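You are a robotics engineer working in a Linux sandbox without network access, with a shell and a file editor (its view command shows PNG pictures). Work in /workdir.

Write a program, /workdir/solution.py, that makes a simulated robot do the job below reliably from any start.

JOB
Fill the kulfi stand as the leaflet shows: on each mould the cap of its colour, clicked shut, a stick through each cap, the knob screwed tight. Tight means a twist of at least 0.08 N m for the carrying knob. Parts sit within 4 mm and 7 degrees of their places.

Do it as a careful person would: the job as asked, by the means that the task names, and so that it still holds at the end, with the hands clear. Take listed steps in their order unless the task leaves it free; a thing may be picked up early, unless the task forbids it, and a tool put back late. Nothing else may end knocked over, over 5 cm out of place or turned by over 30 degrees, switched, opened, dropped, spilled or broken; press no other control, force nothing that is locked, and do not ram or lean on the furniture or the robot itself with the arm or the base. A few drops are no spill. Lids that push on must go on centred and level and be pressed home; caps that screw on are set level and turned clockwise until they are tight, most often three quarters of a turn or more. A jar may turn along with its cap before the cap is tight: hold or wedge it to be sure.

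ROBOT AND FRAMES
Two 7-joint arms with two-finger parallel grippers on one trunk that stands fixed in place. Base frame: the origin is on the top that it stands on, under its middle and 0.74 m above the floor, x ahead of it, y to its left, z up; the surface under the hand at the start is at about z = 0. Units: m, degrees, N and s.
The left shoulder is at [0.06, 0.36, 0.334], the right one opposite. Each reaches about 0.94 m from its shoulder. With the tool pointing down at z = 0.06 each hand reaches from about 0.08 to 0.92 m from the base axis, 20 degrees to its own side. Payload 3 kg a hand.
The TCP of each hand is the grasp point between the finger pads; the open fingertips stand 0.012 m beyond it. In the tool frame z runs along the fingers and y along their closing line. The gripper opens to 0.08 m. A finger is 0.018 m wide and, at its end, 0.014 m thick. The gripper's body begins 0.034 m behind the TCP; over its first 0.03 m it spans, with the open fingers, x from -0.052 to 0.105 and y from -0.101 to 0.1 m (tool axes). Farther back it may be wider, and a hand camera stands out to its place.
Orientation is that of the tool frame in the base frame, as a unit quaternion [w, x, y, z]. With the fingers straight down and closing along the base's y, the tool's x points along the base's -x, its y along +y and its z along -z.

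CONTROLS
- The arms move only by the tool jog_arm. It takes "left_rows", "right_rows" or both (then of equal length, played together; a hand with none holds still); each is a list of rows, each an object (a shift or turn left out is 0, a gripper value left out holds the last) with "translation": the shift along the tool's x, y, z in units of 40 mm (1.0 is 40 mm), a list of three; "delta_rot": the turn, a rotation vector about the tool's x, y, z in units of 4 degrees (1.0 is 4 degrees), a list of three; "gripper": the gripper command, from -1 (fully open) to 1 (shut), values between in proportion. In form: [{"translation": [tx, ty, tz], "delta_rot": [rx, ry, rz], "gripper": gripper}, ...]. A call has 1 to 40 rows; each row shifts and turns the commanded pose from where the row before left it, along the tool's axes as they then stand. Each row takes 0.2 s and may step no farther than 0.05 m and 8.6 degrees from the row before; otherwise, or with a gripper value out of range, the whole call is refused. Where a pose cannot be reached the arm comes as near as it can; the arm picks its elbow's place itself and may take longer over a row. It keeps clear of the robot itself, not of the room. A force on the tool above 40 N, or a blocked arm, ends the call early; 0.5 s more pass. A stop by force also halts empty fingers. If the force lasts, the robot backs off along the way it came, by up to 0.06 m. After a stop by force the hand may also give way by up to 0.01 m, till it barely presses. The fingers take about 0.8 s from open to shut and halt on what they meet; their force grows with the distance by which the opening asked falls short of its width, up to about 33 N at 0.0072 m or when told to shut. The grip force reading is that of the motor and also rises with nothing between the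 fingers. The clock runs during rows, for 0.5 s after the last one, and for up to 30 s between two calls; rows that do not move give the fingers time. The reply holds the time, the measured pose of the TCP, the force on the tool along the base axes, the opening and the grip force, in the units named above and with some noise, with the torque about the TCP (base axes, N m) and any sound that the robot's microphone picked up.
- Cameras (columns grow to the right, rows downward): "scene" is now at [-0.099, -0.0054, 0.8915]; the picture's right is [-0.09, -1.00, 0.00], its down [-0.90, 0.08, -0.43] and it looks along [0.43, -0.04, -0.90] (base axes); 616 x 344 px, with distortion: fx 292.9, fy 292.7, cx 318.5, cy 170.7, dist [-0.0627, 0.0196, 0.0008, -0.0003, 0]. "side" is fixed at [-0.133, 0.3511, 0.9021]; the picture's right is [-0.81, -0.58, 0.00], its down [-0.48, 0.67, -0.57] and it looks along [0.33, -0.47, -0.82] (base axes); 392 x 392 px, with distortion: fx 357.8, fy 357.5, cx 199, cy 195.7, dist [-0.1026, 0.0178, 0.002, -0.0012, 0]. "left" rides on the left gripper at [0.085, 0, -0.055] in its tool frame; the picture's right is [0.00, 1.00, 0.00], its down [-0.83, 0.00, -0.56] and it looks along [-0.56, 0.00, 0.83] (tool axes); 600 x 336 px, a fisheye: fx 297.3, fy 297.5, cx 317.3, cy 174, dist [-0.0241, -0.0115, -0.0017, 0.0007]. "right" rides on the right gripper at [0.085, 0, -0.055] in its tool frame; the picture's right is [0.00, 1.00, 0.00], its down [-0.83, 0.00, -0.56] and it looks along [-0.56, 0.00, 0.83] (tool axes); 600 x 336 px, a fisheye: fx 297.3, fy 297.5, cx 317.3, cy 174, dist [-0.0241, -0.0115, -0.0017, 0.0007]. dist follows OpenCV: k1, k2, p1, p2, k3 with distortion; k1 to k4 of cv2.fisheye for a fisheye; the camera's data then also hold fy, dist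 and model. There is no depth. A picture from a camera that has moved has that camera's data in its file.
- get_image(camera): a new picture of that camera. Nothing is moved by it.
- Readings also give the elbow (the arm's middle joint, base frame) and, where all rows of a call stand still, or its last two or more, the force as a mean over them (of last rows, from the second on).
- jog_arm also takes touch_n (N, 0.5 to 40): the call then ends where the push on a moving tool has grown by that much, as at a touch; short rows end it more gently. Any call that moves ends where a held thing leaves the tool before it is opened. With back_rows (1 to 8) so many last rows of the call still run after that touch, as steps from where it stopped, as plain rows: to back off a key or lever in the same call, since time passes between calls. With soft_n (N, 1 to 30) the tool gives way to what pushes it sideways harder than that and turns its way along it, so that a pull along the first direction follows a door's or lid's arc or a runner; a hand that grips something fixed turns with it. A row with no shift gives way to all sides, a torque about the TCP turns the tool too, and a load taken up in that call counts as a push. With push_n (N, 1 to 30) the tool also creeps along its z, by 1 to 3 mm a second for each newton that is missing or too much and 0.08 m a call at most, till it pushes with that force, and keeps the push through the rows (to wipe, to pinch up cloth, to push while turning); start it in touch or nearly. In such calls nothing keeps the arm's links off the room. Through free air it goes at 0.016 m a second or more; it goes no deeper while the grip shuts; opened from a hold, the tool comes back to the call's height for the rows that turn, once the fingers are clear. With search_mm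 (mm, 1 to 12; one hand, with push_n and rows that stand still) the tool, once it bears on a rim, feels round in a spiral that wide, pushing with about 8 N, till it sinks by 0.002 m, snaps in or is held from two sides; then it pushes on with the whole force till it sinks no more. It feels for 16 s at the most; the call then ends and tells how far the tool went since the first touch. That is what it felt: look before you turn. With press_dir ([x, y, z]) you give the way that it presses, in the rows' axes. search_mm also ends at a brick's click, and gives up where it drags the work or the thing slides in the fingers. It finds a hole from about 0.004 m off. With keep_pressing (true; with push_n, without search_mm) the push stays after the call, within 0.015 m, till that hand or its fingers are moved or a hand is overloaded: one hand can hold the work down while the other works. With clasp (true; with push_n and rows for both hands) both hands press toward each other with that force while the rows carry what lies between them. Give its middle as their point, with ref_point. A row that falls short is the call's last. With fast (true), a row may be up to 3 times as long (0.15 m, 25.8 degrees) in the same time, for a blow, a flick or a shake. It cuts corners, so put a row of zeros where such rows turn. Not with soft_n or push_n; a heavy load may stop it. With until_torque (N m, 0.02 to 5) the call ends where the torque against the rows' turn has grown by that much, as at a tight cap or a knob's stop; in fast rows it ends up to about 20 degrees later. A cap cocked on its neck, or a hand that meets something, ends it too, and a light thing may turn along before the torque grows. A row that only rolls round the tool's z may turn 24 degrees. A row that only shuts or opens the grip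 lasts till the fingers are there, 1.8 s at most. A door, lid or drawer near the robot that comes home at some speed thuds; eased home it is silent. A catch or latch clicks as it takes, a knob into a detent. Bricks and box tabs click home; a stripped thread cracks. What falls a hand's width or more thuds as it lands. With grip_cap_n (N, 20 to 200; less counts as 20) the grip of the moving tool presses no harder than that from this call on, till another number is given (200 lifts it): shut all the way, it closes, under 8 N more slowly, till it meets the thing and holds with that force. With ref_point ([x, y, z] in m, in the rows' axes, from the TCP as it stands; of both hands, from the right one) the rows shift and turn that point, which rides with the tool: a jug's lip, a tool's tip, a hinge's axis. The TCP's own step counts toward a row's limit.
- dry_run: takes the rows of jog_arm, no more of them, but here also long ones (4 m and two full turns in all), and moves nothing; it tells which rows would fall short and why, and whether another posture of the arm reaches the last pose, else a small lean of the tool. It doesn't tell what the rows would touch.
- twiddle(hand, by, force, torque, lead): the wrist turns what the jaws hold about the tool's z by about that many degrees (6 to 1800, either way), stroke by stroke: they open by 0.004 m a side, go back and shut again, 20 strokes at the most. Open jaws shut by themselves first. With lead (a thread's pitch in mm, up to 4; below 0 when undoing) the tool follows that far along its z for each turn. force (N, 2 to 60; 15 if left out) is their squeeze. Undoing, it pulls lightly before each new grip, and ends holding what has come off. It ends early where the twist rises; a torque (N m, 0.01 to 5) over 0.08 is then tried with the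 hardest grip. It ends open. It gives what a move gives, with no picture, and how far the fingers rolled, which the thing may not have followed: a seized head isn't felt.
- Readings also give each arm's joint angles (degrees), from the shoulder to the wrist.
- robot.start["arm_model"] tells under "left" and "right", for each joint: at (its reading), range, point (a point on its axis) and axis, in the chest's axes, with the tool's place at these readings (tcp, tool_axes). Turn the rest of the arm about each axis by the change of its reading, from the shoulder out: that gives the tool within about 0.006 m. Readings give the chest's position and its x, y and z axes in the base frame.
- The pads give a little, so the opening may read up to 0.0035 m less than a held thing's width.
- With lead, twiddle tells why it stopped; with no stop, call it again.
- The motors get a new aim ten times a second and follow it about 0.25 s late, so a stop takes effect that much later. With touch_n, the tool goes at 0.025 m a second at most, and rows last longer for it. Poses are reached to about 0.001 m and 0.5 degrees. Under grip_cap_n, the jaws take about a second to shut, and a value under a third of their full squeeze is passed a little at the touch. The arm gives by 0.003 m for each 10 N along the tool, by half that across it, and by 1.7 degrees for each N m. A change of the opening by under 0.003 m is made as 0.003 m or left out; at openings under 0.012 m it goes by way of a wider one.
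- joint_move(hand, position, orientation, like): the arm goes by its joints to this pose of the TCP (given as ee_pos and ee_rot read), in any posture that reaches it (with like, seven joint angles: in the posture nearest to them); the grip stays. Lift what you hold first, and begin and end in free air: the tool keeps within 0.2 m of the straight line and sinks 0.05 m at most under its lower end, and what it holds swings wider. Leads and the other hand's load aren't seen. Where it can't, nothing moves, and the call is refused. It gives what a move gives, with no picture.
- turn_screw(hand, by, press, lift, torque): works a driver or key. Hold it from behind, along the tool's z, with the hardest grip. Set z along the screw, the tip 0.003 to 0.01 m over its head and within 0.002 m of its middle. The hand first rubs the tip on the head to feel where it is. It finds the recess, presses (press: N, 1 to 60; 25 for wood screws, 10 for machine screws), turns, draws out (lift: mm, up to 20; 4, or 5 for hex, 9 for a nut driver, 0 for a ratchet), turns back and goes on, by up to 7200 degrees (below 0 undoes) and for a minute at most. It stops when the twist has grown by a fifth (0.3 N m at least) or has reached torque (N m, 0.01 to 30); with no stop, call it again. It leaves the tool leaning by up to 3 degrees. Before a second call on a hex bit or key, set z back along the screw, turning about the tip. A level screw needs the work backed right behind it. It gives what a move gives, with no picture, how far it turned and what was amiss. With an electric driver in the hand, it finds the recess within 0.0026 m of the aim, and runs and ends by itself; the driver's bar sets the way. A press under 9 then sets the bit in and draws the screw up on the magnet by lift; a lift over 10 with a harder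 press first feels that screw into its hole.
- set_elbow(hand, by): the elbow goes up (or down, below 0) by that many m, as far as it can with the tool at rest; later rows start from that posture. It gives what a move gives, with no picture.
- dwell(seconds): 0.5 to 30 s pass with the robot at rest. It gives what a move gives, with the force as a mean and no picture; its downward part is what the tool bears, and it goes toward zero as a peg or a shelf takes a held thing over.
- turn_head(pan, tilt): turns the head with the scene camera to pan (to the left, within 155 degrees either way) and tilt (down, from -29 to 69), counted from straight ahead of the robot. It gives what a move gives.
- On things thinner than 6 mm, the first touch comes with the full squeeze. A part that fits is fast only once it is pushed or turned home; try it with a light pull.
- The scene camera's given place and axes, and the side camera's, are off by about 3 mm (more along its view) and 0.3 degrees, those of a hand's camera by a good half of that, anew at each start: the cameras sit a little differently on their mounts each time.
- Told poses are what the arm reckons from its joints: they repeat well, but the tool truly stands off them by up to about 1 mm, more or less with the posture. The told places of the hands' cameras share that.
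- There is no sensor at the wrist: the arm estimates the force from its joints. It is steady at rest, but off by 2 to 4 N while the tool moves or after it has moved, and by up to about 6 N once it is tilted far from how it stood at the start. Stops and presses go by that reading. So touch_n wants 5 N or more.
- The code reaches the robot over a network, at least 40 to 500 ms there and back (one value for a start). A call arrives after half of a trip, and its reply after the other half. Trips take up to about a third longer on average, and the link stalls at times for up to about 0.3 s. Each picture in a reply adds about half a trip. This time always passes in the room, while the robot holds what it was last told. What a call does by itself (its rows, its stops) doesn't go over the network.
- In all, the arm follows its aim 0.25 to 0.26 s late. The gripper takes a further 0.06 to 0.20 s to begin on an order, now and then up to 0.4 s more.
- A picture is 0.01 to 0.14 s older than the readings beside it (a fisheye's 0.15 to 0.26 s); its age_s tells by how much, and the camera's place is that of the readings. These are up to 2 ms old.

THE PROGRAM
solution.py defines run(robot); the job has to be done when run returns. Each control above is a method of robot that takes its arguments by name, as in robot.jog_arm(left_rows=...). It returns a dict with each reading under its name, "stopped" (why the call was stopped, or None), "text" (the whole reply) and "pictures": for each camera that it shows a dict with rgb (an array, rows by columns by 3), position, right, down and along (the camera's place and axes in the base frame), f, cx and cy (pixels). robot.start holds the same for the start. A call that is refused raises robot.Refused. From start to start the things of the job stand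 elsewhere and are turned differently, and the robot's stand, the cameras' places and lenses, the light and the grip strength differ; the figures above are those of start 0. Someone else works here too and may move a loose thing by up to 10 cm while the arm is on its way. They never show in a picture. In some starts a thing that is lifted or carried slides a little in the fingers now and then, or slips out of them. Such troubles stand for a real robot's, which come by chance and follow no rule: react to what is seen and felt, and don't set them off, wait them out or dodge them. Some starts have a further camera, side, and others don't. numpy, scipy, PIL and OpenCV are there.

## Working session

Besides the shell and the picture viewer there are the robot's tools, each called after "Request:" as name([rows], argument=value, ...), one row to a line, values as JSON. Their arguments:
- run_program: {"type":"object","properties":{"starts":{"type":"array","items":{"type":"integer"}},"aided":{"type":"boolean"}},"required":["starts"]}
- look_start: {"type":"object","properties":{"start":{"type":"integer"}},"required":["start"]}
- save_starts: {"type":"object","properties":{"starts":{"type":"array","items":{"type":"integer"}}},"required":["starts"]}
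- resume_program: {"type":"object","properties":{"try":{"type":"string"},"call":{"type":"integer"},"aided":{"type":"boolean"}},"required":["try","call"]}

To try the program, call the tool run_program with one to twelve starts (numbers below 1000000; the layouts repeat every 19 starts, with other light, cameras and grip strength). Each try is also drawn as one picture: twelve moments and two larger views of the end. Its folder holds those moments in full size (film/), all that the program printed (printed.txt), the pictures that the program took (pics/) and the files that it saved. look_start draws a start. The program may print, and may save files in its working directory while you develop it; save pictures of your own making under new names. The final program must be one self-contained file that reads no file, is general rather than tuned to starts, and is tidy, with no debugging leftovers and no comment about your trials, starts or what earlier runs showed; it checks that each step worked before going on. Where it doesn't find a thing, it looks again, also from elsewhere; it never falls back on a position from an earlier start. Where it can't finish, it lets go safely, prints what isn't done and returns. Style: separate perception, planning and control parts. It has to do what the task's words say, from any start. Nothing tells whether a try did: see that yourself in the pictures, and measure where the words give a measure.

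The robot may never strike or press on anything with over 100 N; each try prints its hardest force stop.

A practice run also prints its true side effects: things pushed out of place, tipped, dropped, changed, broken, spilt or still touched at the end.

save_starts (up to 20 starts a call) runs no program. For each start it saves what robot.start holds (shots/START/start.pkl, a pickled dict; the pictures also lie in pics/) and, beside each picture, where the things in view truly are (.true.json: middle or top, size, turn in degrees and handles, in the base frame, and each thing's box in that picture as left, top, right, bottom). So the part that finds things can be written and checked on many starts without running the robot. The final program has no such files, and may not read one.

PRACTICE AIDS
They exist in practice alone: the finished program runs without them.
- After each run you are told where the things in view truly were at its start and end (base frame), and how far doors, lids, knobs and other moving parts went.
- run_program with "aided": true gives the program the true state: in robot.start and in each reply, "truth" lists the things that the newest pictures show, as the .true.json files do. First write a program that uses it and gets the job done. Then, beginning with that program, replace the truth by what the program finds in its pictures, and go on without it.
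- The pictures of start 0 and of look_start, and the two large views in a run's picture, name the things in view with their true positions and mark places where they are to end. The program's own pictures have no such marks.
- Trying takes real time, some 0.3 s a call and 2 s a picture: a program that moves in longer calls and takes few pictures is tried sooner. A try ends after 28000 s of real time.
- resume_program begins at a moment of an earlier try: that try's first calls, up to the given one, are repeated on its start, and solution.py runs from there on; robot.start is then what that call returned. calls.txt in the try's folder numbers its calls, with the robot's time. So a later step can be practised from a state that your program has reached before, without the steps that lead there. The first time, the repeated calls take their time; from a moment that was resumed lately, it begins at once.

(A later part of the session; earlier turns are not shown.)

View /workdir/runs/038_start117/film.png

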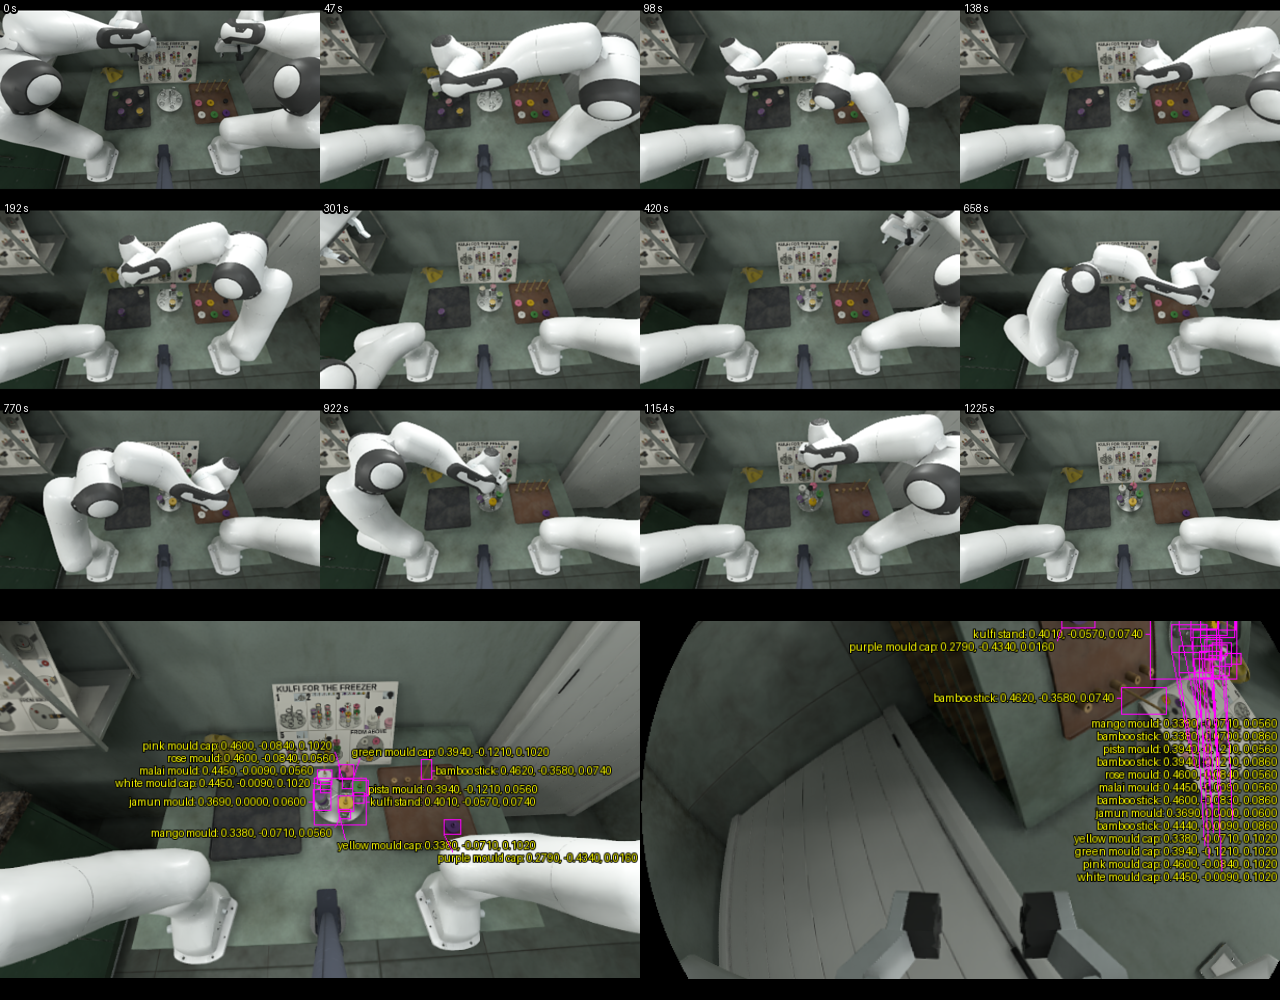

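```bash
cd /workdir; sed -n '198,216p;231,263p;275,285p' runs/038_start117/trace.txt | cut -c1-330
```

```text
== purple-mould
143 t233.3 r jog t_rows=3 [ 0.4454 -0.0072  0.3107] [-132.6   -0.2] F[-0.5  1.3 -0.7] w0.0644 q[41,-3,2,125,0,58,-185]  
144 t239.9 r joi  [0.3514 0.2217 0.3093] [10.1 -0.2] F[-0.9  1.2 -0.1] w0.0644 q[52,19,13,96,-5,65,56] 0.3 
145 t241.3 r jog t_rows=4 [0.2879 0.2521 0.2194] [10.2 -0.2] F[-0.1  0.8 -0.8] w0.0644 q[57,25,14,102,-8,54,64]  
146 t242.2 r jog t_rows=1 [0.2879 0.252  0.2198] [10.2 -0.2] F[ 0.   0.8 -0.6] w0.0644 q[57,25,14,102,-8,54,64]  
147 t243.1 r jog t_rows=1 [0.2879 0.252  0.2197] [10.2 -0.2] F[ 0.1  0.9 -0.6] w0.0644 q[57,25,14,102,-8,54,64]  
   picture 28 purple-mould sight<grasp
      fit track_part n1 r10 support 0.50 foot [0.2875 0.2519 0.004 ] moved [ 0.1 -0.5  0. ] turn [0. 0. 0.]
150 t249.2 r jog t_rows=4 ouch_n=7.0 [0.2872 0.2518 0.1232] [10.2 -0.2] F[ 0.9  0.3 -0.6] w0.0644 q[58,34,13,104,-10,44,66]  
   picture 29 purple-mould sight<grasp
      fit track_part n1 r10 support 0.48 foot [0.2877 0.2523 0.004 ] moved [-0.4  0.2  0. ] turn [0. 0. 0.]
153 t253.1 r jog t_rows=2 ouch_n=7.0 [0.288  0.2521 0.0831] [10.2 -0.2] F[-1.4  1.5 -0.2] w0.0644 q[59,38,12,103,-12,40,67]  
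154 t254.8 r jog t_rows=1 [0.288  0.2521 0.0829] [10.2 -0.2] F[-1.5  1.7 -0.2] w0.042 q[59,38,12,103,-12,40,67]  
155 t256.2 r jog t_rows=6 [0.2884 0.2516 0.1861] [10.2 -0.4] F[-1.7  0.7  0. ] w0.0008 q[57,28,14,103,-9,50,65]  ['stopped in row 4 (right hand): the held thing left the tool; the commanded pose is now the measured one']
!! the right hand was stopped: stopped in row 4 (right hand): the held thing left the tool; the commanded pose is now the measured one
156 t257.7 r jog t_rows=1 [0.2884 0.2517 0.1858] [10.2 -0.4] F[-1.8  0.7 -0.3] w0.0641 q[57,28,14,103,-9,50,65]  
157 t258.8 r jog t_rows=2 [0.2881 0.2513 0.2204] [10.2 -0.4] F[ 0.5 -0.1 -0.9] w0.0641 q[57,25,14,102,-8,54,64]  
158 t260.3 r jog t_rows=4 [0.3516 0.221  0.3102] [10.2 -0.4] F[-0.1  1.5 -1.5] w0.0641 q[51,19,14,97,-5,64,56]  
159 t262.2 r joi  [ 0.3496 -0.1202  0.32  ] [-0.4 29. ] F[-0.7  0.3 -2.5] w0.0641 q[31,-14,1,134,15,85,27] 1.2 
== purple-mould
179 t301.0 l joi  [0.221  0.3336 0.6464] [23.5 25.4] F[-1.6 -0.6 -1.8] w0.0801 q[-8,-48,-10,114,30,132,20] 26.2 
180 t303.6 l joi  [0.2092 0.7923 0.3857] [18.3 -8.2] F[-0.6 -1.5 -1.6] w0.0801 q[-1,-24,-70,118,1,85,-46] 0.8 
181 t306.4 r joi  [ 0.6104 -0.3948  0.4242] [-7.5  0.3] F[-1.5  0.9 -2. ] w0.0641 q[24,-2,-27,107,-2,75,5] 1.5 
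182 t308.5 r joi  [0.3493 0.2217 0.3094] [10.  -0.2] F[-1.7  2.  -0.7] w0.0641 q[53,19,12,97,-5,65,57] 0.7 
183 t310.7 r jog t_rows=4 [0.2881 0.2521 0.2204] [10.  -0.1] F[-0.6  0.2 -0.6] w0.0641 q[57,25,14,102,-7,54,64]  
184 t311.6 r jog t_rows=1 [0.2881 0.252  0.2203] [10. -0.] F[-0.8  0.3 -0.7] w0.0641 q[57,25,14,102,-7,54,64]  
185 t312.5 r jog t_rows=1 [0.2881 0.252  0.2203] [10.  -0.1] F[-0.7  0.2 -0.7] w0.0641 q[57,25,14,102,-7,54,64]  
   picture 36 purple-mould sight<grasp
      fit track_part n1 r10 support 0.50 foot [0.288  0.2502 0.004 ] moved [ 1.8 -0.   0. ] turn [0. 0. 0.]
188 t318.6 r jog t_rows=4 ouch_n=7.0 [0.288  0.2504 0.123 ] [10. -0.] F[-0.5  0.9 -1.6] w0.0641 q[58,34,12,104,-10,43,66]  
   picture 37 purple-mould sight<grasp
      fit track_part n1 r10 support 0.50 foot [0.2881 0.2509 0.004 ] moved [-0.7  0.1  0. ] turn [0. 0. 0.]
191 t322.4 r jog t_rows=2 ouch_n=7.0 [0.2877 0.2508 0.0834] [10.  -0.1] F[-0.5 -0.1  0. ] w0.0641 q[59,38,11,103,-11,40,66]  
192 t324.3 r jog t_rows=1 [0.2885 0.2508 0.0833] [10.  -0.1] F[-0.4  2.1 -0.9] w0.0417 q[59,38,11,103,-11,40,66]  
193 t326.2 r jog t_rows=6 [0.2887 0.2509 0.2653] [10. -0.] F[-1.5  1.2 -2.1] w0.0417 q[57,22,14,99,-6,59,63]  
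194 t329.0 r jog t_rows=10 [ 0.3675 -0.0039  0.2654] [-59.1  -0.1] F[-1.5  2.9 -1.5] w0.0417 q[45,-8,4,139,1,50,108]  
   picture 38 purple-mould look_at_held<look_at_held
      truth: jamun mould [0.289, 0.251, 0.048] -> [0.368, -0.004, 0.23] tilt 0 yaw -110.0
      fit track_held n1 r8 support 0.47 foot [ 0.3681 -0.0046  0.1854] moved [-1.6 -0.1  0.6] turn [ 0.  -0.1 -0. ]
      fit track_held n1 r30 support 0.52 foot [ 0.3683 -0.0051  0.1839] moved [-2.2 -0.1  2.1] turn [0.1 0.6 0. ]
      fit track_held n1 r20 support 0.52 foot [ 0.3683 -0.0052  0.1838] moved [-2.2 -0.1 -6.8] turn [0.1 0.6 0. ]
      fit track_held n1 r20 support 0.23 foot [ 0.372  -0.0111  0.1714] moved [-9.2 -0.1 -2.4] turn [ 0.  -5.7 -0. ]
      held SLID mould by [-3.  -0.   2.2] turn 0.6 foot in tool [-1.6 -0.1 81.5]
      fit track_stand n16 r10 support 0.41 foot [ 0.3996 -0.0578  0.    ] moved [-0.4  0.2  0. ] turn [ 0.   0.  -1.4]
197 t332.9 r jog t_rows=4 ouch_n=7.0 [ 0.3679 -0.0024  0.2374] [-59.1  -0.2] F[-2.4  1.4 -1.1] w0.0106 q[45,-5,4,140,0,45,108]  ['heard: thud','stopped in row 1 (right hand): the held thing left the tool; the commanded pose is now the measured one']
!! the right hand was stopped: stopped in row 1 (right hand): the held thing left the tool; the commanded pose is now the measured one
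198 t334.4 r jog t_rows=1 [ 0.368  -0.0024  0.2376] [-59.1  -0.2] F[-2.3  1.3 -0.9] w0.0636 q[45,-5,4,140,0,45,108]  
199 t335.9 r jog t_rows=3 [ 0.3674 -0.0025  0.3098] [-59.1  -0.1] F[ 0.3  0.6 -1.6] w0.0636 q[44,-12,5,135,1,56,108]  
200 t338.5 r joi  [ 0.4196 -0.0296  0.3801] [-0. 29.] F[-1.1  1.3 -1. ] w0.0636 q[40,2,-4,107,16,95,33] 5.7 
   picture 39 purple-mould survey<attempt
      truth: jamun mould [0.368, -0.004, 0.23] -> [0.369, 0.0, 0.06] tilt 17 yaw -104.0
203 t341.9 r joi  [ 0.3197 -0.1702  0.3805] [-0.2 29. ] F[-0.5  1.6 -0.1] w0.0636 q[29,-25,-1,136,12,96,27] 1.8 
   survey: Stand(centre=array([ 0.398, -0.058]), angle=np.float64(192.0)) white-cap[ 0.272 -0.266] pink-cap[ 0.362 -0.258] yellow-cap[ 0.36  -0.344] green-cap[ 0.27 -0.35] purple-cap[ 0.276 -0.436] bamboo-stick[ 0.456 -0.26 ] bamboo-stick[ 0.464 -0.462] bamboo-stick[ 0.458 -0.31 ] bamboo-stick[ 0.462 -0.41 ] bamboo-stick[ 0.46 -
== purple-mould
220 t374.6 l joi  [ 0.366  -0.0025  0.3097] [-60.3   0.1] F[-1.2  0.3 -1.4] w0.0801 q[47,-11,3,134,0,57,-11] 2.8 
221 t375.9 l jog t_rows=3 [ 0.3663 -0.0024  0.2202] [-60.    0.1] F[-0.2 -0.8 -1.3] w0.0801 q[46,-3,4,140,0,43,-10]  
222 t377.0 l jog t_rows=1 [ 0.366  -0.0027  0.2197] [-60.    0.1] F[-0.4 -0.7 -1.6] w0.0641 q[46,-3,4,140,0,43,-10]  
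   picture 45 purple-mould check_home<finds_at_home
      fit track_stand n16 r10 support 0.35 foot [ 0.4003 -0.0577  0.    ] moved [2.3 0.3 0. ] turn [ 0.   0.  -0.3]
      fit locate n1 r6 support 0.12 foot [ 0.3685 -0.0018  0.012 ] moved [0.  0.4 0. ] turn [0. 0. 0.]
      fit locate n1 r6 support 0.12 foot [ 0.3684 -0.0013  0.014 ] moved [-0.1  0.9  0. ] turn [0. 0. 0.]
!! the mould is not to be seen
225 t380.4 l jog t_rows=3 [ 0.3657 -0.0025  0.3098] [-60.    0.1] F[-0.9  0.6 -1.4] w0.0641 q[46,-11,4,134,1,57,-11]  
```

```bash
cd /workdir; cat src/f_job.py
```

```text
# ======================================================================================
# The job
# ======================================================================================

SURVEY_PLACES = np.array([[0.39, 0.07, 0.35], [0.29, 0.21, 0.35], [0.39, 0.33, 0.35]])  # of the left hand
SURVEY_SHIFTS = np.array([[0.0, 0.0, 0.0], [-0.04, 0.05, -0.03], [0.03, -0.04, 0.03]])
TIGHT = 0.15  # N m
ATTEMPTS = 6


class Job:
    """Takes the parts to the stand one by one, with one hand at a time."""

    def __init__(self, robot):
        readings = dict(robot.start)
        self.hands = {side: Hand(robot, side, readings) for side in HANDS}
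        for side, hand in self.hands.items():
            hand.other = self.hands[OTHER[side]]
            hand.arm = hand.arm.among(hand.other.arm.capsules(PARKED))
        self.arms = {side: hand.arm for side, hand in self.hands.items()}
        self.hand = self.hands["right"]
        self.scene = Scene()
        self.surveys = 0
        self.step = None
        self.tried = []  # the steps, hands and pitches that were tried
        self.sounds = {step: [] for step in STEPS}  # what was heard during each step
        self.faults = dict.fromkeys(STEPS, "not reached")  # the steps that are not done, and why

    def space(self, without=None):
        scene = self.scene
        return Space(scene.assembly() + scene.loose_bodies(without) + scene.empty_holders, scene.trays, scene.leaflet)

    # ---- looking about

    def get_ready(self):
        for hand in self.hands.values():
            hand.rise(0.34)
            hand.go(np.r_[min(hand.pose[0], 0.42), hand.pose[1:]])
            mount, support = find_mount(hand.look())
            if support > 0.4:
                hand.mount = mount
        self.use("left")

    def use(self, side):
        """Goes on with that hand; the other one is parked, unless it offers a part."""
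        self.hand = self.hands[side]
        if not self.hand.other.held:
            self.hand.other.travel(PARKED, self.space())

    def survey(self):
        """Looks over the whole table with both hands, each time from other places."""
        places, views = SURVEY_PLACES + SURVEY_SHIFTS[self.surveys % len(SURVEY_SHIFTS)], []
        self.surveys += 1
        for side in sorted(HANDS, key=lambda side: side != self.hand.side):
            self.use(side)
            for place in places[::-1] if views else places:
                posture = plan_view(self.hand.arm, place * [1, 1 if side == "left" else -1, 1], self.space())
                if posture is not None:
                    self.hand.travel(posture, self.space())
                    views.append(self.hand.look())
        self.scene.take_survey(views)

    # ---- taking, carrying and setting down

    def plan_for(self, part, aim, body=None, to_offer=False):
        def bias(hand, pitch):
            return 0.8 * (hand != self.hand.side) + 0.7 * self.tried.count((self.step, hand, pitch)) ** 2

        return plan_pick(self.arms, self.space(part), part.kind, body or part.body, aim, bias, to_offer)

    def approach(self, plan):
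        """Brings the plan's hand high over the plan's pose."""
        self.tried.append((self.step, plan.hand, plan.pose[4]))
        self.use(plan.hand)
        self.hand.travel(plan.posture, self.space())
        self.hand.way_out = way_up(plan.pose, plan.sidestep, HOVER_HEIGHT)
        self.hand.go(self.hand.way_out[-1])

    def come_close(self, plan):
        """Goes on down to close over the plan's pose."""
        for corner in way_up(plan.pose, plan.sidestep, HOVER_HEIGHT)[-2:0:-1] + [lifted(plan.pose, CLOSE_OVER)]:
            self.hand.go(corner)

    def sight(self, part, plan, views):
        """Adds a view of a part to the views, and sets the plan's pose to where the part is now."""
        bearing = part.body.bearing
        views.append(self.hand.look())
        if not self.scene.track_part(views, part):
            raise Trouble(f"the {part.colour} {part.kind.name} is not where it was")
        turn = wrap(part.body.bearing - bearing)
        yaw = plan.pose[3] + (turn if abs(turn) < 25 else 0.0)
        plan.pose = grasp_poses(part.body, plan.height, [yaw], plan.pose[4], self.scene.trays)[0]

    def grasp(self, part, plan):
        """Comes down on a part, looking twice on the way, and shuts the jaws on it."""
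        self.approach(plan)
        hand, views = self.hand, []
        hand.grip(part.kind.opening)
        hand.go(lookout(plan, part.body.at(part.kind.rim[0]) if part.standing else plan.pose[:3]))
        self.sight(part, plan, views)
        self.come_close(plan)
        self.sight(part, plan, views)
        if hand.move(plan.pose, touch_n=GUARD) and hand.pose[2] > plan.pose[2] + 0.002:
            raise Trouble(f"the fingers met something beside the {part.colour} {part.kind.name}")
        self.scene.take_up(part)
        hand.seize(part, plan.height)

    def pick(self, part, plan):
        """Takes a loose part and lifts it clear of all else."""
        self.grasp(part, plan)
        self.hand.leave(carry_height(part.kind))
        self.hand.check_grip()

    def carry(self, aims):
        """Takes the lifted part over the aim that is best to reach; gives that aim."""
        hand, kind, space, options = self.hand, self.hand.held.kind, self.space(), []
        arm = hand.arm.without_margin()
        for aim in aims:
            ends, costs = aim.poses(kind, hand.held.body, space)
            if len(ends):
                goals, costs = plan_carries(arm, hand.posture[None], hand.pose[None], ends, costs, space)
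                options.append((costs[0], goals[0], aim))
        cost, goal, aim = min(options, key=lambda option: option[0], default=(np.inf, None, None))
        if not np.isfinite(cost):
            raise Trouble(f"there is no way to carry the {kind.name}")
        hand.go(at_height(goal, hand.pose[2]), turn=goal[3] - hand.pose[3])
        hand.check_grip()
        return aim

    def set_down(self, aims):
        """Sets the lifted part down at one of the aims."""
        hand, aim = self.hand, self.carry(aims)
        with suppress(Trouble):
            hand.look_at_held()
        hand.check_grip()
        rest = pose_for(hand.held.body, aim.foot, hand.pose[3], aim.tilt)
        hand.go(lifted(rest, CLOSE_OVER + 0.01))
        hand.feel_down(rest)
        body = hand.held_body() if aim.tilt else upright(hand.held.kind.shape, aim.foot, aim.foot[2])
        self.scene.loose.append(replace(hand.held, body=body))
        hand.release()
        hand.leave()

    def lay_back(self, plan):
        """Lays the held part back where that plan took it."""
        self.approach(plan)
        self.come_close(plan)
        self.hand.feel_down(plan.pose)
        self.hand.release()

    def hand_over(self, aim):
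        """Holds the part upright between the arms, where the other hand takes it from above."""
        giver, part = self.hand, self.hand.held
        meeting = plan_handover(self.arms, giver.side, part.kind, part.body, aim, self.space())
        if meeting is None:
            raise Trouble(f"there is no way to hand the {part.kind.name} over")
        giver.travel(meeting[0], self.space())
        giver.check_grip()
        self.grasp(replace(part, body=giver.held_body()), meeting[1])
        giver.release()
        self.hand.leave()
        giver.go(backed_off(giver.pose))
        giver.travel(PARKED, self.space())
        self.hand.go(at_height(self.hand.pose, carry_height(part.kind)))
        self.hand.check_grip()

    def take(self, part, aim):
        """Gets a part upright into a hand, a fallen one by way of the other hand; tells whether there was a way."""
        fallen = part.fallen
        plan = self.plan_for(part, aim, to_offer=fallen)
        if plan is None and fallen and part.kind is STICKS:
            part.body = Body(STICK, part.body.at(STICK.height), -part.body.axis)
            plan = self.plan_for(part, aim, to_offer=True)
        if plan is None:
            return False
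        self.pick(part, plan)
        try:
            if fallen:
                self.hand_over(aim)
        except Trouble:
            if self.hands[plan.hand].is_gripping():
                self.hand.leave()
                self.lay_back(plan)
            raise
        return True

    def shift(self, part, suits, as_it_lies=False):
        """Stands or lays a part at a free place that suits; tells whether there was a way."""
        for place in self.scene.free_places(part.kind, part):
            aim = aim_at_rest(place, as_it_lies and part.body)
            plan = suits(place) and self.plan_for(part, aim)
            if plan:
                self.pick(part, plan)
                self.set_down([aim])
                return True
        return False

    def make_way(self, part, aim):
        """For a part that can't be taken to its aim: stands it where it can, or gets it or a neighbour into the open."""
        def distance(point):
            return np.linalg.norm((point - part.body.middle)[:2])

        def in_the_open(place):
            sticks = self.scene.candidates(STICKS, None)
            return distance(place) > 0.05 and all(np.linalg.norm(stick.body.foot - place) > 0.17 for stick in sticks)

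        neighbours = [other for other in self.scene.loose
                      if other is not part and other.kind is not STICKS and distance(other.body.foot) < 0.13]
        if not (self.shift(part, lambda place: self.plan_for(part, aim, upright(part.kind.shape, place, place[2])))
                or part.fallen and part.kind in (CAPS, KNOBS) and self.shift(part, in_the_open, as_it_lies=True)
                or any(self.shift(other, lambda place: distance(place) > 0.15)
                       for other in sorted(neighbours, key=lambda other: distance(other.body.foot)))):
            raise Trouble(f"there is no way to take the {part.colour} {part.kind.name}")

    def fetch(self, kind, colour):
        """Brings a part over its home on the stand."""
        if not self.scene.candidates(kind, colour):
            raise Trouble(f"the {kind.name} is not to be seen")
        aim = aim_at_home(kind, colour, self.scene)
        for _ in range(4):
            for part in self.scene.candidates(kind, colour):
                if self.take(part, aim):
                    self.carry([aim])
                    return
            self.make_way(part, aim)
        raise Trouble(f"the {kind.name} is hemmed in")

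    # ---- fitting

    def check_stand(self, view, held=()):
        if not self.scene.track_stand(view, held):
            raise Trouble("the stand is not where it was")

    def line_up(self, colour):
        """Brings the held part's foot close over its place on the stand; gives the pose that has it home."""
        hand, kind = self.hand, self.hand.held.kind
        for attempt in range(5):
            view, body = hand.look_at_held()
            self.check_stand(view, [body])
            foot, receiver = self.scene.home(kind, colour).foot, self.scene.receiver(kind, colour)
            if receiver and attempt:
                found, support = self.scene.locate(view, receiver, [body])
                if support >= LEAST_SUPPORT:
                    foot[:2] = found.foot[:2]
            home = pose_for(hand.held.body, foot, hand.pose[3])
            if self.space().hand_gap(home[None], kind.opening)[0] < 0.0:
                raise Trouble(f"the {kind.name} has slid so far that the hand has no room at the stand")
            hand.go(lifted(home, waiting_height(kind) - kind.seat))
            if attempt and np.linalg.norm((foot - body.foot)[:2]) < 0.0015:
                break
        return home

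    def lower(self, home):
        """Lowers the held part to its home, feeling round where it catches on a rim; tells whether it got there."""
        hand, kind = self.hand, self.hand.held.kind
        for level in (*kind.ledges, kind.seat):
            if hand.held_body().foot[2] < level - 0.003 or not hand.feel_down(lifted(home, level - kind.seat)):
                continue
            hand.check_grip()
            foot = hand.held_body().foot
            if foot[2] > kind.seat + kind.short and abs(foot[2] - level) < 0.004:
                hand.press(8, 2, search_mm=3)
                hand.check_grip()
                foot = hand.held_body().foot
                home = np.r_[hand.pose[:2], home[2:]]
            if foot[2] <= kind.seat + kind.short or foot[2] > level - 0.003:
                return foot[2] <= kind.seat + kind.short
        return False

    def put_on(self, kind, colour):
        """Brings a part to the stand and lets go of it in its place."""
        self.fetch(kind, colour)
        hand = self.hand
        for _ in range(3):
            home = self.line_up(colour)
            if self.lower(home) or kind is not STICKS and hand.look_at_held()[1].foot[2] <= kind.seat + kind.short:
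                foot = hand.held_body().foot
                hand.release()
                self.scene.fitted.append((kind, colour))
                return foot
            hand.rise(home[2] + waiting_height(kind) - kind.seat)
        raise Trouble(f"the {kind.name} did not go into its place")

    def check_home(self, kind, colour, short=0.0):
        """Looks whether a part is in its home, or at most that far short of it; notes and tells that."""
        view, scene = self.hand.look(), self.scene
        least = LEAST_AT_HOME if (kind, colour) in scene.fitted else SURELY_AT_HOME
        scene.fitted = [step for step in scene.fitted if step != (kind, colour)]
        self.check_stand(view)
        if scene.evidence_at_home(view, kind, colour, short) >= least:
            scene.fitted.append((kind, colour))
        return (kind, colour) in scene.fitted

    def finds_at_home(self, kind, colour):
        """Brings an empty hand over a part's home; tells whether the part is in it."""
        plan = self.plan_for(Part(kind, colour, self.scene.home(kind, colour)), aim_at_home(kind, colour, self.scene))
        if plan is None:
            raise Trouble(f"there is no way to the {kind.name}")
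        self.approach(plan)
        self.hand.grip(kind.opening)
        return self.check_home(kind, colour, kind.short)

    def fingertips_onto(self, point, opening):
        """Sets the fingertips on a level top at the point; gives how much higher than that they meet it."""
        top = np.r_[point + FINGERTIP * UP, self.hand.pose[3], 0.0]
        self.hand.go(lifted(top, 0.01))
        self.hand.grip(opening)
        if not self.hand.feel_down(top):
            raise Trouble("the fingertips met nothing")
        return self.hand.pose[2] - top[2]

    def click_shut(self, foot):
        for _ in range(2):
            self.fingertips_onto(np.r_[foot[:2], CAPS.seat + CAPS.rim[0]], 0.023)
            self.hand.press(30, 2.4)
            if any("snap" in sound for sound in self.hand.sounds):
                return
        raise Trouble("the cap did not click")

    def screw_tight(self, foot):
        self.hand.go([*foot + KNOBS.grasp * UP, self.hand.pose[3], 0.0])
        if not any(self.hand.screw(900, TIGHT) for _ in range(5)):
            raise Trouble("the knob did not come tight")
        if self.fingertips_onto(np.r_[self.hand.pose[:2], KNOBS.seat + KNOB.height], 0.012) > 0.005:
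            raise Trouble("the knob has jammed before it was down")

    def take_step(self, kind, colour):
        """Puts a part on, unless it was set on before or has fallen into its home, and makes it fast."""
        if self.scene.stand is None:
            raise Trouble("the stand is not to be seen")
        if ((kind, colour) in self.scene.fitted or self.scene.lacks(kind, colour)) and self.finds_at_home(kind, colour):
            foot = self.scene.home(kind, colour).foot
        else:
            foot = self.put_on(kind, colour)
        if kind is CAPS:
            self.click_shut(foot)
        if kind is KNOBS:
            self.screw_tight(foot)
        self.hand.leave()
        if not self.check_home(kind, colour):
            raise Trouble(f"the {kind.name} is not to be seen on the stand")

    # ---- the whole

    def let_go(self):
        """Ends with the hands empty and clear; what is held is stood at a free place, or else lowered till it rests."""
        if self.hand.is_gripping():
            with suppress(Trouble):
                self.hand.leave(carry_height(self.hand.held.kind))
                self.use(self.hand.side)
                self.set_down([aim_at_rest(place) for place in self.scene.free_places(self.hand.held.kind)])
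        for hand in (self.hand, self.hand.other):
            if hand.is_gripping():
                with suppress(Trouble):
                    hand.move(at_height(hand.pose, TRAY_FLOOR + FINGERTIP), touch_n=GUARD)
            if hand.held:
                hand.release()
            hand.leave()

    def attempt(self, kind, colour):
        """Takes a step; after a trouble it lets go and looks about anew."""
        self.step = kind, colour
        for hand in self.hands.values():
            hand.sounds = self.sounds[kind, colour]
        try:
            self.take_step(kind, colour)
            del self.faults[kind, colour]
        except Trouble as trouble:
            print(f"{colour} {kind.name}: {trouble}; looking again")
            self.faults[kind, colour] = str(trouble)
            for remedy in (self.let_go, self.survey):
                with suppress(Trouble):
                    remedy()

    def do(self):
        """Takes the leaflet's steps kind by kind; one that fails comes again after the others of its kind."""
        self.get_ready()
        self.survey()
        for kind in KINDS:
            for colour in ATTEMPTS * [colour for step_kind, colour in STEPS if step_kind is kind]:
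                if (BELOW.get(kind), colour) in self.faults:
                    self.faults[kind, colour] = f"its {BELOW[kind].name} is not done"
                elif (kind, colour) in self.faults:
                    self.attempt(kind, colour)
        self.hand.travel(PARKED, self.space())


def run(robot):
    job = Job(robot)
    try:
        job.do()
    except Trouble as trouble:
        print(f"Stopped: {trouble}")
    for (kind, colour), fault in job.faults.items():
        print(f"Not done: {colour} {kind.name} ({fault})")
```

```bash
cd /workdir; cat src/a_model.py
```

```text
"""Fills the kulfi stand as its leaflet shows: moulds, caps, knob, sticks.

The parts of this file: the model of the things, perception, planning, control, and the job.
Lengths are in metres and angles in degrees; places are in the base frame unless told otherwise.
"""
from collections import Counter
from contextlib import suppress
from copy import copy
from dataclasses import dataclass, replace

import cv2
import numpy as np
from scipy.optimize import linear_sum_assignment
from scipy.spatial.transform import Rotation

# ======================================================================================
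# Model: the things of the job and the hand
# ======================================================================================

HANDS = ("left", "right")
OTHER = {"left": "right", "right": "left"}
UP = np.array([0.0, 0.0, 1.0])
FINGERTIP = 0.012  # how far the fingers reach beyond the TCP
FINGER_WIDTH = 0.018
FALLEN, UPSIDE_DOWN = 10.0, 155.0  # the tilts from which a part counts as such

# The leaflet's view from above, counter-clockwise from the ring at the front.
COLOURS = ("yellow", "green", "pink", "white", "purple")


@dataclass(frozen=True)
class Shape:
    """A round solid, as (height, radius) pairs measured from its foot."""
    outline: tuple            # its outer profile, from the bottom up
    circles: tuple            # the rims and colour borders that show in a picture
    flanks: tuple = ()        # the pieces of the outline whose sides show as straight edges
    bore: tuple = (1.0, 0.0)  # hollow from this height up, within this radius

    @property
    def height(self):
        return self.outline[-1][0]

    @property
    def radius(self):
        return max(r for _, r in self.outline)

    def width_at(self, height):
        """What the jaws read when they hold it at that height."""
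        return 2 * np.interp(height + np.linspace(-0.008, 0.008, 9), *zip(*self.outline)).max() - 0.0005


MOULD = Shape(outline=((0.0, 0.0125), (0.051, 0.0188), (0.071, 0.021), (0.088, 0.021)),
              circles=((0.088, 0.021), (0.071, 0.021), (0.051, 0.0188), (0.0, 0.0125)),
              flanks=(0, 1, 2), bore=(0.075, 0.0203))
CAP = Shape(outline=((0.0, 0.025), (0.013, 0.025), (0.0131, 0.008), (0.023, 0.008)),
            circles=((0.0, 0.025), (0.0, 0.0218), (0.013, 0.025), (0.023, 0.008), (0.0131, 0.008), (0.021, 0.0035)),
            flanks=(0, 2), bore=(0.0, 0.0))
KNOB = Shape(outline=((0.0, 0.0076), (0.0155, 0.0076), (0.0203, 0.0164), (0.030, 0.0164), (0.0315, 0.013)),
             circles=((0.0, 0.0076), (0.0203, 0.0165), (0.0305, 0.016)), flanks=(0, 1, 2))
STICK = Shape(outline=((0.0, 0.003), (0.14, 0.003)), circles=((0.0, 0.003), (0.14, 0.003)), flanks=(0,))
STICK_SIDES = replace(STICK, circles=())
STICK_BEVEL = 0.001
HOLDER = Shape(outline=((0.0, 0.01), (0.029, 0.01)), circles=((0.0, 0.01), (0.029, 0.01)), flanks=(0,))
DISC = Shape(outline=((0.0, 0.092), (0.009, 0.092)), circles=((0.0, 0.092), (0.009, 0.092)))
RING = Shape(outline=((0.046, 0.0214), (0.054, 0.0214)),
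             circles=((0.046, 0.0214), (0.054, 0.0214), (0.046, 0.0178)), bore=(0.0, 0.0178))
CUP = Shape(outline=((0.009, 0.016), (0.017, 0.016)), circles=((0.017, 0.016), (0.017, 0.0137)), bore=(0.0, 0.0137))
POST = Shape(outline=((0.009, 0.006), (0.135, 0.006), (0.1351, 0.003), (0.147, 0.003)),
             circles=((0.135, 0.006), (0.147, 0.003)), flanks=(0, 2))
RING_CIRCLE = 0.064
TRAY_SIZE = np.array([0.315, 0.296])
TRAY_FLOOR, TRAY_RIM = 0.004, 0.012
LEAFLET_WIDTH = 0.44


@dataclass(frozen=True, eq=False)
class Patch:
    """Circles round a part's axis on which it shows its colour, and how that looks against the fingers' grey."""
    heights: tuple
    radius: float
    tints: dict           # by colour: log(red / green) and log(yellow / blue)
    lightness: tuple      # the least and the most, as the log of a ratio
    glossy: bool = False  # whether a lamp's gloss can hide the colour


KULFI = Patch((0.088,), 0.008, lightness=(-0.4, 1.0), glossy=True,
              tints={"yellow": (0.18, 0.88), "green": (-0.11, 0.40), "pink": (0.30, 0.10),
                     "white": (0.07, 0.15), "purple": (0.28, -0.20)})
PLASTIC = Patch((0.013,), 0.017, lightness=(-0.6, 1.0),
                tints={"yellow": (0.23, 1.25), "green": (-0.52, 0.32), "pink": (0.59, 0.08),
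                       "white": (0.03, 0.05), "purple": (0.43, -0.42)})
BLACK = Patch((0.030,), 0.008, lightness=(-3.0, -0.6), glossy=True, tints={"black": (0.0, 0.0)})
BAMBOO = Patch(tuple(np.linspace(0.05, 0.13, 9)), 0.0, lightness=(-0.8, 1.0), tints={"bamboo": (0.2, 0.5)})


@dataclass(frozen=True, eq=False)
class Kind:
    """What the parts of one kind share. Heights are measured from the part's foot."""
    name: str
    shape: Shape
    rim: tuple       # (height, radius) of the circle by which it is found from above
    top: Patch       # its colour when it stands
    side: Patch      # its colour when it has fallen
    tilts: tuple     # the tilts at which it comes to rest when it falls
    grasp: float     # where the TCP is when it is held
    handles: tuple   # where the TCP may be when it is held for the other hand to take
    opening: float   # how far the jaws open round it
    seat: float      # how high its foot stands above the table when it is home
    short: float     # how far short of that it may rest when it has just been set on
    ledges: tuple    # the heights above the table of the rims that its foot must pass, from the top down


MOULDS = Kind("mould", MOULD, rim=(0.088, 0.021), top=KULFI, side=replace(PLASTIC, heights=(0.061,), radius=0.02),
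              tilts=(83,), grasp=0.079, handles=(0.04, 0.028, 0.016), opening=0.064,
              seat=0.012, short=0.003, ledges=(0.054, 0.017))
CAPS = Kind("cap", CAP, rim=(0.013, 0.025), top=PLASTIC, side=replace(PLASTIC, heights=(0.007,), radius=0.013),
            tilts=(29, 180), grasp=0.0145, handles=(0.0,), opening=0.068,
            seat=0.090, short=0.005, ledges=(0.100,))
KNOBS = Kind("knob", KNOB, rim=(0.028, 0.016), top=BLACK, side=replace(BLACK, heights=(0.023,), radius=0.007),
             tilts=(62, 180), grasp=0.0245, handles=(0.003,), opening=0.054,
             seat=0.135, short=0.009, ledges=(0.147,))
STICKS = Kind("stick", STICK, rim=(0.029, 0.01), top=BAMBOO, side=BAMBOO,
              tilts=(90,), grasp=0.131, handles=(0.06, 0.04, 0.02), opening=0.028,
              seat=0.016, short=0.006, ledges=(0.113,))
KINDS = (MOULDS, CAPS, KNOBS, STICKS)
BELOW = {CAPS: MOULDS, STICKS: CAPS}

# The job's steps in the leaflet's order: a kind of part, and the colour of its place.
STEPS = ([(MOULDS, colour) for colour in COLOURS] + [(CAPS, colour) for colour in COLOURS] + [(KNOBS, "black")]
         + [(STICKS, colour) for colour in COLOURS])
```

```bash
cd /workdir; sed -n 1,270p src/c_scene.py
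```

```text
# ======================================================================================
# Perception: finding the stand and the parts, and keeping track of them
# ======================================================================================

CELL = 0.002
LEAST_SCORE = 0.27
LEAST_SUPPORT = 0.19
SURE_SUPPORT = 0.26
LEAST_LIKENESS = 0.3
LEAST_AT_HOME, SURELY_AT_HOME = 0.22, 0.29  # of the evidence for a part that was set on, and for one that was not
LEAST_STANDING = 0.24  # of the support for a part that stands at a new place
LEAST_FALLEN = 0.145  # of a fallen part's votes times its support
# Where a held part is looked for: how far down the fingers (m), give or take so much (m), and how many pixels wide.
SLIDES = ((0.0, 0.001, 8), (0.0, 0.004, 30), (0.009, 0.003, 20), (0.017, 0.003, 20))
LEVELS = np.arange(0.006, 0.04, 0.008)  # the heights at which the edges of a fallen part are looked for
DIRECTIONS = heading(np.arange(0, 180, 12))
WORK_MIDDLE = np.array([0.38, 0.0])
GRID = np.stack(np.meshgrid(np.arange(0.04, 0.62, CELL), np.arange(-0.72, 0.72, CELL), indexing="ij"), -1)


def upright(shape, place, height=0.0):
    return Body(shape, np.array([place[0], place[1], height]), UP)


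def grid_in(view, height):
    """Where the grid's cells show in the view at this height, and how much the view counts for each."""
    points = np.concatenate([GRID, np.full(GRID.shape[:2] + (1,), height)], -1)
    pixels = view.project(points)
    steepness = unit(view.eye - points)[..., 2]
    return pixels, ((view.sample(view.free.astype(np.float32), pixels) > 0.99) * steepness ** 4).astype(np.float32)


def edges_on_grid(view, height, directions):
    """For each direction, how clearly the view shows a level edge across it in each cell; and the cells' weights."""
    pixels, weight = grid_in(view, height)
    flat = view.sample(cv2.GaussianBlur(view.rgb, (0, 0), 0.8), pixels)
    gx, gy = (cv2.Scharr(flat, cv2.CV_32F, dy, 1 - dy) / 32 for dy in (0, 1))
    xx, xy, yy = (gx * gx).sum(2), (gx * gy).sum(2), (gy * gy).sum(2)
    edges = []
    for cos, sin in directions.astype(np.float32):
        across = np.maximum(xx * cos * cos + 2 * xy * cos * sin + yy * sin * sin, 0)
        edge = np.maximum(np.sqrt(across) - 1.5 * np.sqrt(np.maximum(xx + yy - across, 0)), 0) ** 2
        edges.append(np.float32(edge / (edge + (1.5 * view.faint) ** 2)))
    return np.array(edges), weight


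def rim_votes(views, height, radius):
    """For each cell of the grid, how well the views bear out a level circle round it (0 to 1)."""
    votes, weights = np.zeros((2, *GRID.shape[:2]), np.float32)
    for view in views:
        edges, weight = edges_on_grid(view, height, DIRECTIONS)
        own = np.zeros((*GRID.shape[:2], 2), np.float32)
        for edge, (cos, sin) in zip(edges, DIRECTIONS):
            for step in (radius / CELL, -radius / CELL):
                shift = np.array([[1, 0, step * sin], [0, 1, step * cos]])
                own += cv2.warpAffine(np.dstack([weight * edge, weight]), shift, edge.shape[::-1]) / 30
        votes += cv2.dilate(own[..., 0], np.ones((3, 3)))
        weights += own[..., 1]
    return votes / (weights + 0.2)


def mean_on_grid(views, images, heights):
    """For each cell of the grid, the mean of the views' images at these heights over it."""
    total, weights = np.zeros((2, *GRID.shape[:2]), np.float32)
    for view, image in zip(views, images):
        for height in heights:
            pixels, weight = grid_in(view, height)
            total += weight * view.sample(image, pixels)
            weights += weight
    return total / (weights + 0.2 * len(heights))


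def rod_image(view):
    """How clearly each pixel lies on something thin and yellowish (0 to 1)."""
    yellow = cv2.GaussianBlur(view.rgb @ np.float32([1, 1, -2]), (0, 0), 1.0)
    ridge = cv2.morphologyEx(yellow, cv2.MORPH_TOPHAT, cv2.getStructuringElement(cv2.MORPH_ELLIPSE, (17, 17)))
    return ridge ** 2 / (ridge ** 2 + 20 ** 2)


def likeness(patch, colour, tints):
    """How like the tints are to the patch in that colour (0 to 1)."""
    depth = np.linalg.norm(patch.tints[colour])
    miss = np.linalg.norm(tints[..., :2] - patch.tints[colour], axis=-1) / (0.09 + 0.27 * depth)
    off = np.maximum(patch.lightness[0] - 0.7 * depth - tints[..., 2], tints[..., 2] - patch.lightness[1])
    return np.exp(-0.5 * (miss ** 2 + (off.clip(0) / 0.2) ** 2))


def cell_at(place):
    return tuple(np.round((place - GRID[0, 0]) / CELL).astype(int))


def peaks(votes, least, apart, count):
    """The best places on the grid, with their votes."""
    votes, found = cv2.GaussianBlur(votes, (0, 0), 0.8), []
    while len(found) < count and votes.max() > least:
        place = GRID[np.unravel_index(votes.argmax(), votes.shape)]
        found.append((place, float(votes.max())))
        votes = votes * (np.linalg.norm(GRID - place, axis=2) > apart)
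    return found


@dataclass
class Stand:
    """The kulfi stand: its centre on the table, and the direction from there to the yellow mould's ring."""
    centre: np.ndarray
    angle: float

    def bearing(self, colour):
        return self.angle + 72 * COLOURS.index(colour)

    def place(self, colour):
        """The middle of that colour's ring; for any other colour, the post."""
        return self.centre + RING_CIRCLE * heading(self.bearing(colour)) if colour in COLOURS else self.centre

    def bodies(self):
        return ([upright(DISC, self.centre), upright(POST, self.centre)]
                + [upright(shape, self.place(colour)) for colour in COLOURS for shape in (RING, CUP)])

    def moved(self, motion):
        rot, shift = motion
        return Stand(rot[:2, :2] @ self.centre + shift[:2], self.angle + np.degrees(np.arctan2(rot[1, 0], rot[0, 0])))


@dataclass
class Tray:
    centre: np.ndarray
    angle: float

    def beyond_rim(self, points):
        """How far outside the rim the points are, seen from above; below zero inside it."""
        local = (points[..., :2] - self.centre) @ heading(self.angle + np.array([0, 90])).T
        return (np.abs(local) - TRAY_SIZE / 2).max(-1)


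def floor_at(points, trays):
    """The height of the tray or table under the points."""
    return TRAY_FLOOR * np.any([tray.beyond_rim(points) < 0 for tray in trays], 0)


@dataclass(eq=False)
class Part:
    """A part that is still to be fitted, where it was last seen."""
    kind: Kind
    colour: str
    body: Body

    @property
    def fallen(self):
        return self.body.tilt > FALLEN

    @property
    def standing(self):
        return bool(not self.fallen and self.body.foot[2] < TRAY_FLOOR + 0.001)

    @property
    def patch(self):
        return self.kind.side if self.fallen else self.kind.top

    def bodies(self):
        return [self.body] + [Body(HOLDER, self.body.foot, UP)] * (self.kind is STICKS and self.standing)

    def patch_points(self, eye):
        """Where its colour shows: all round on one that is upright, on the near side of one that has fallen."""
        rings = np.array([self.body.ring(height, self.patch.radius) for height in self.patch.heights])
        nearest = np.argsort(np.linalg.norm(rings[0] - eye, axis=1))
        return rings[:, nearest[:5] if self.fallen else nearest].reshape(-1, 3)

    def likeness(self, views, others):
        """How like its own colour the views show it (0 to 1); the steeper a view, the more it counts."""
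        total, weights = 0.0, 0.0
        for view in views:
            points = self.patch_points(view.eye)
            seen = points[view.shows(points, others)]
            if len(seen):
                tints = np.median(view.tints(view.project(seen)[None])[0], 0)
                weight = unit(view.eye - seen[0])[2] ** 4 * (len(seen) / len(points)) ** 4
                total += weight * np.log(likeness(self.patch, self.colour, tints) + 0.05)
                weights += weight
        return np.exp(total / weights) if weights > (len(views) > 1) * 0.1 else 0.0


def find_stand(views):
    """The stand, with the ring nearest to the robot taken for the front one; None if the views don't show it."""
    discs = peaks(rim_votes(views, DISC.height, DISC.radius) * (GRID[..., 0] > 0.15), 0.45, 0.1, 1)
    if not discs:
        return None
    centre, angles = discs[0][0], np.arange(144.0, 216.0)
    cells = np.round((centre + RING_CIRCLE * heading(angles[:, None] + 72 * np.arange(5)) - GRID[0, 0]) / CELL)
    rims = [(RING.height, RING.radius)] + [(kind.seat + kind.rim[0], kind.rim[1]) for kind in (MOULDS, CAPS)]
    votes = cv2.GaussianBlur(np.max([rim_votes(views, *rim) for rim in rims], 0), (0, 0), 1.5)
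    return Stand(centre, angles[cv2.remap(votes, *np.float32(cells.T[::-1]), cv2.INTER_LINEAR).sum(0).argmax()])


def find_trays(views, stand):
    """The trays on either side of the stand, or those of them that the views show."""
    seen = [edges_on_grid(view, TRAY_RIM, np.eye(2)) for view in views]
    edges = sum(edge * weight for edge, weight in seen) / (sum(weight for _, weight in seen) + 0.1)
    edges, angles = [cv2.blur(edge, (3, 3)) for edge in edges], np.arange(-24.0, 24.1, 1.5)
    middle, votes = int(TRAY_SIZE.max() / CELL * 0.75), []
    for angle in angles:
        axes, vote = heading(angle + np.array([0, 90])), 0
        for i, edge in enumerate(edges):
            sides = (np.array([-0.5, 0.5])[:, None, None] * TRAY_SIZE[i] * axes[i]
                     + np.linspace(-0.45, 0.45, 100)[:, None] * TRAY_SIZE[1 - i] * axes[1 - i])
            kernel = np.zeros((2 * middle + 1, 2 * middle + 1), np.float32)
            np.add.at(kernel, tuple(np.round(sides.reshape(-1, 2) / CELL).astype(int).T + middle), 1 / 400)
            vote = vote + cv2.filter2D(edge, -1, kernel, borderType=cv2.BORDER_CONSTANT)
        votes.append(vote)
    best, aside = np.argmax(votes, 0), np.abs(GRID[..., 1] - stand.centre[1]) > 0.17
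    return [Tray(place, angles[best[cell_at(place)]])
            for place, _ in peaks(np.max(votes, 0) * aside, 0.35, TRAY_SIZE.min(), 2)]


def find_leaflet(views):
    """The middle of the line on which the leaflet's white stands on the table; None if the views don't show it."""
    white, weights = np.zeros((2, *GRID.shape[:2]), np.float32)
    for view in views:
        pixels, weight = grid_in(view, 0.0)
        lightness = view.tints(pixels)[..., 2]
        if weight.any():
            white += weight * np.clip((lightness - np.percentile(lightness[weight > 0], 70)) / 0.3, 0, 1)
            weights += weight
    strip = cv2.blur(white / (weights + 0.01), (round(LEAFLET_WIDTH / CELL), 5))
    found = peaks((np.roll(strip, -3, 0) - np.roll(strip, 3, 0)) * (GRID[..., 0] > 0.44), 0.3, 0.1, 1)
    return found[0][0] if found else None


def clear_of(bodies, radius):
    """The cells of the grid on which something of this radius has room beside the bodies."""
    room = np.ones(GRID.shape[:2], bool)
    for x, y, width, _ in (column for body in bodies for column in body.columns()):
        room &= np.hypot(GRID[..., 0] - x, GRID[..., 1] - y) > width + radius
    return room


def find_parts(views, kind, colours, known):
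    """The upright parts of a kind and of these colours that the views show, beside the known bodies."""
    if not colours:
        return []
    votes = rim_votes(views, TRAY_FLOOR - 0.001 + kind.rim[0], kind.rim[1])
    if kind is STICKS:
        votes = np.sqrt(votes * mean_on_grid(views, [rod_image(view) for view in views], np.linspace(0.05, 0.135, 6)))
    found = peaks(votes * (GRID[..., 0] < 0.53) * clear_of(known, kind.rim[1] - 0.005), 0.3, 1.5 * kind.rim[1], 20)
    parts = [[Part(kind, colour, upright(kind.shape, place, TRAY_FLOOR)) for colour in colours] for place, _ in found]
    scores = np.reshape([vote * part.likeness(views, known) for row, (_, vote) in zip(parts, found) for part in row],
                        (len(found), len(colours)))
    return [parts[i][j] for i, j in zip(*linear_sum_assignment(-scores)) if scores[i, j] > LEAST_SCORE]


def resting(shape, tilt, bearing):
    """A body that rests on a tray with its middle over the origin, tilted towards the bearing."""
    cos, sin = heading(tilt)
    axis = np.r_[sin * heading(bearing), cos]
    lift = max(radius * sin - height * cos for height, radius in shape.outline)
    return Body(shape, np.r_[-axis[:2] * shape.height / 2, TRAY_FLOOR + lift], axis)


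def edges_by_level(views):
    """For each of the levels and directions, how clearly the views show an edge at or next to each cell."""
    def widened(edges, weight):
        return np.array([cv2.dilate(edge, np.ones((3, 3))) for edge in edges]) * weight, weight

    sums = [[sum(part) for part in zip(*(widened(*edges_on_grid(view, height, DIRECTIONS)) for view in views))]
            for height in LEVELS]
    return [edges / (weights + 0.1) for edges, weights in sums]


def gathered(maps, offsets):
```

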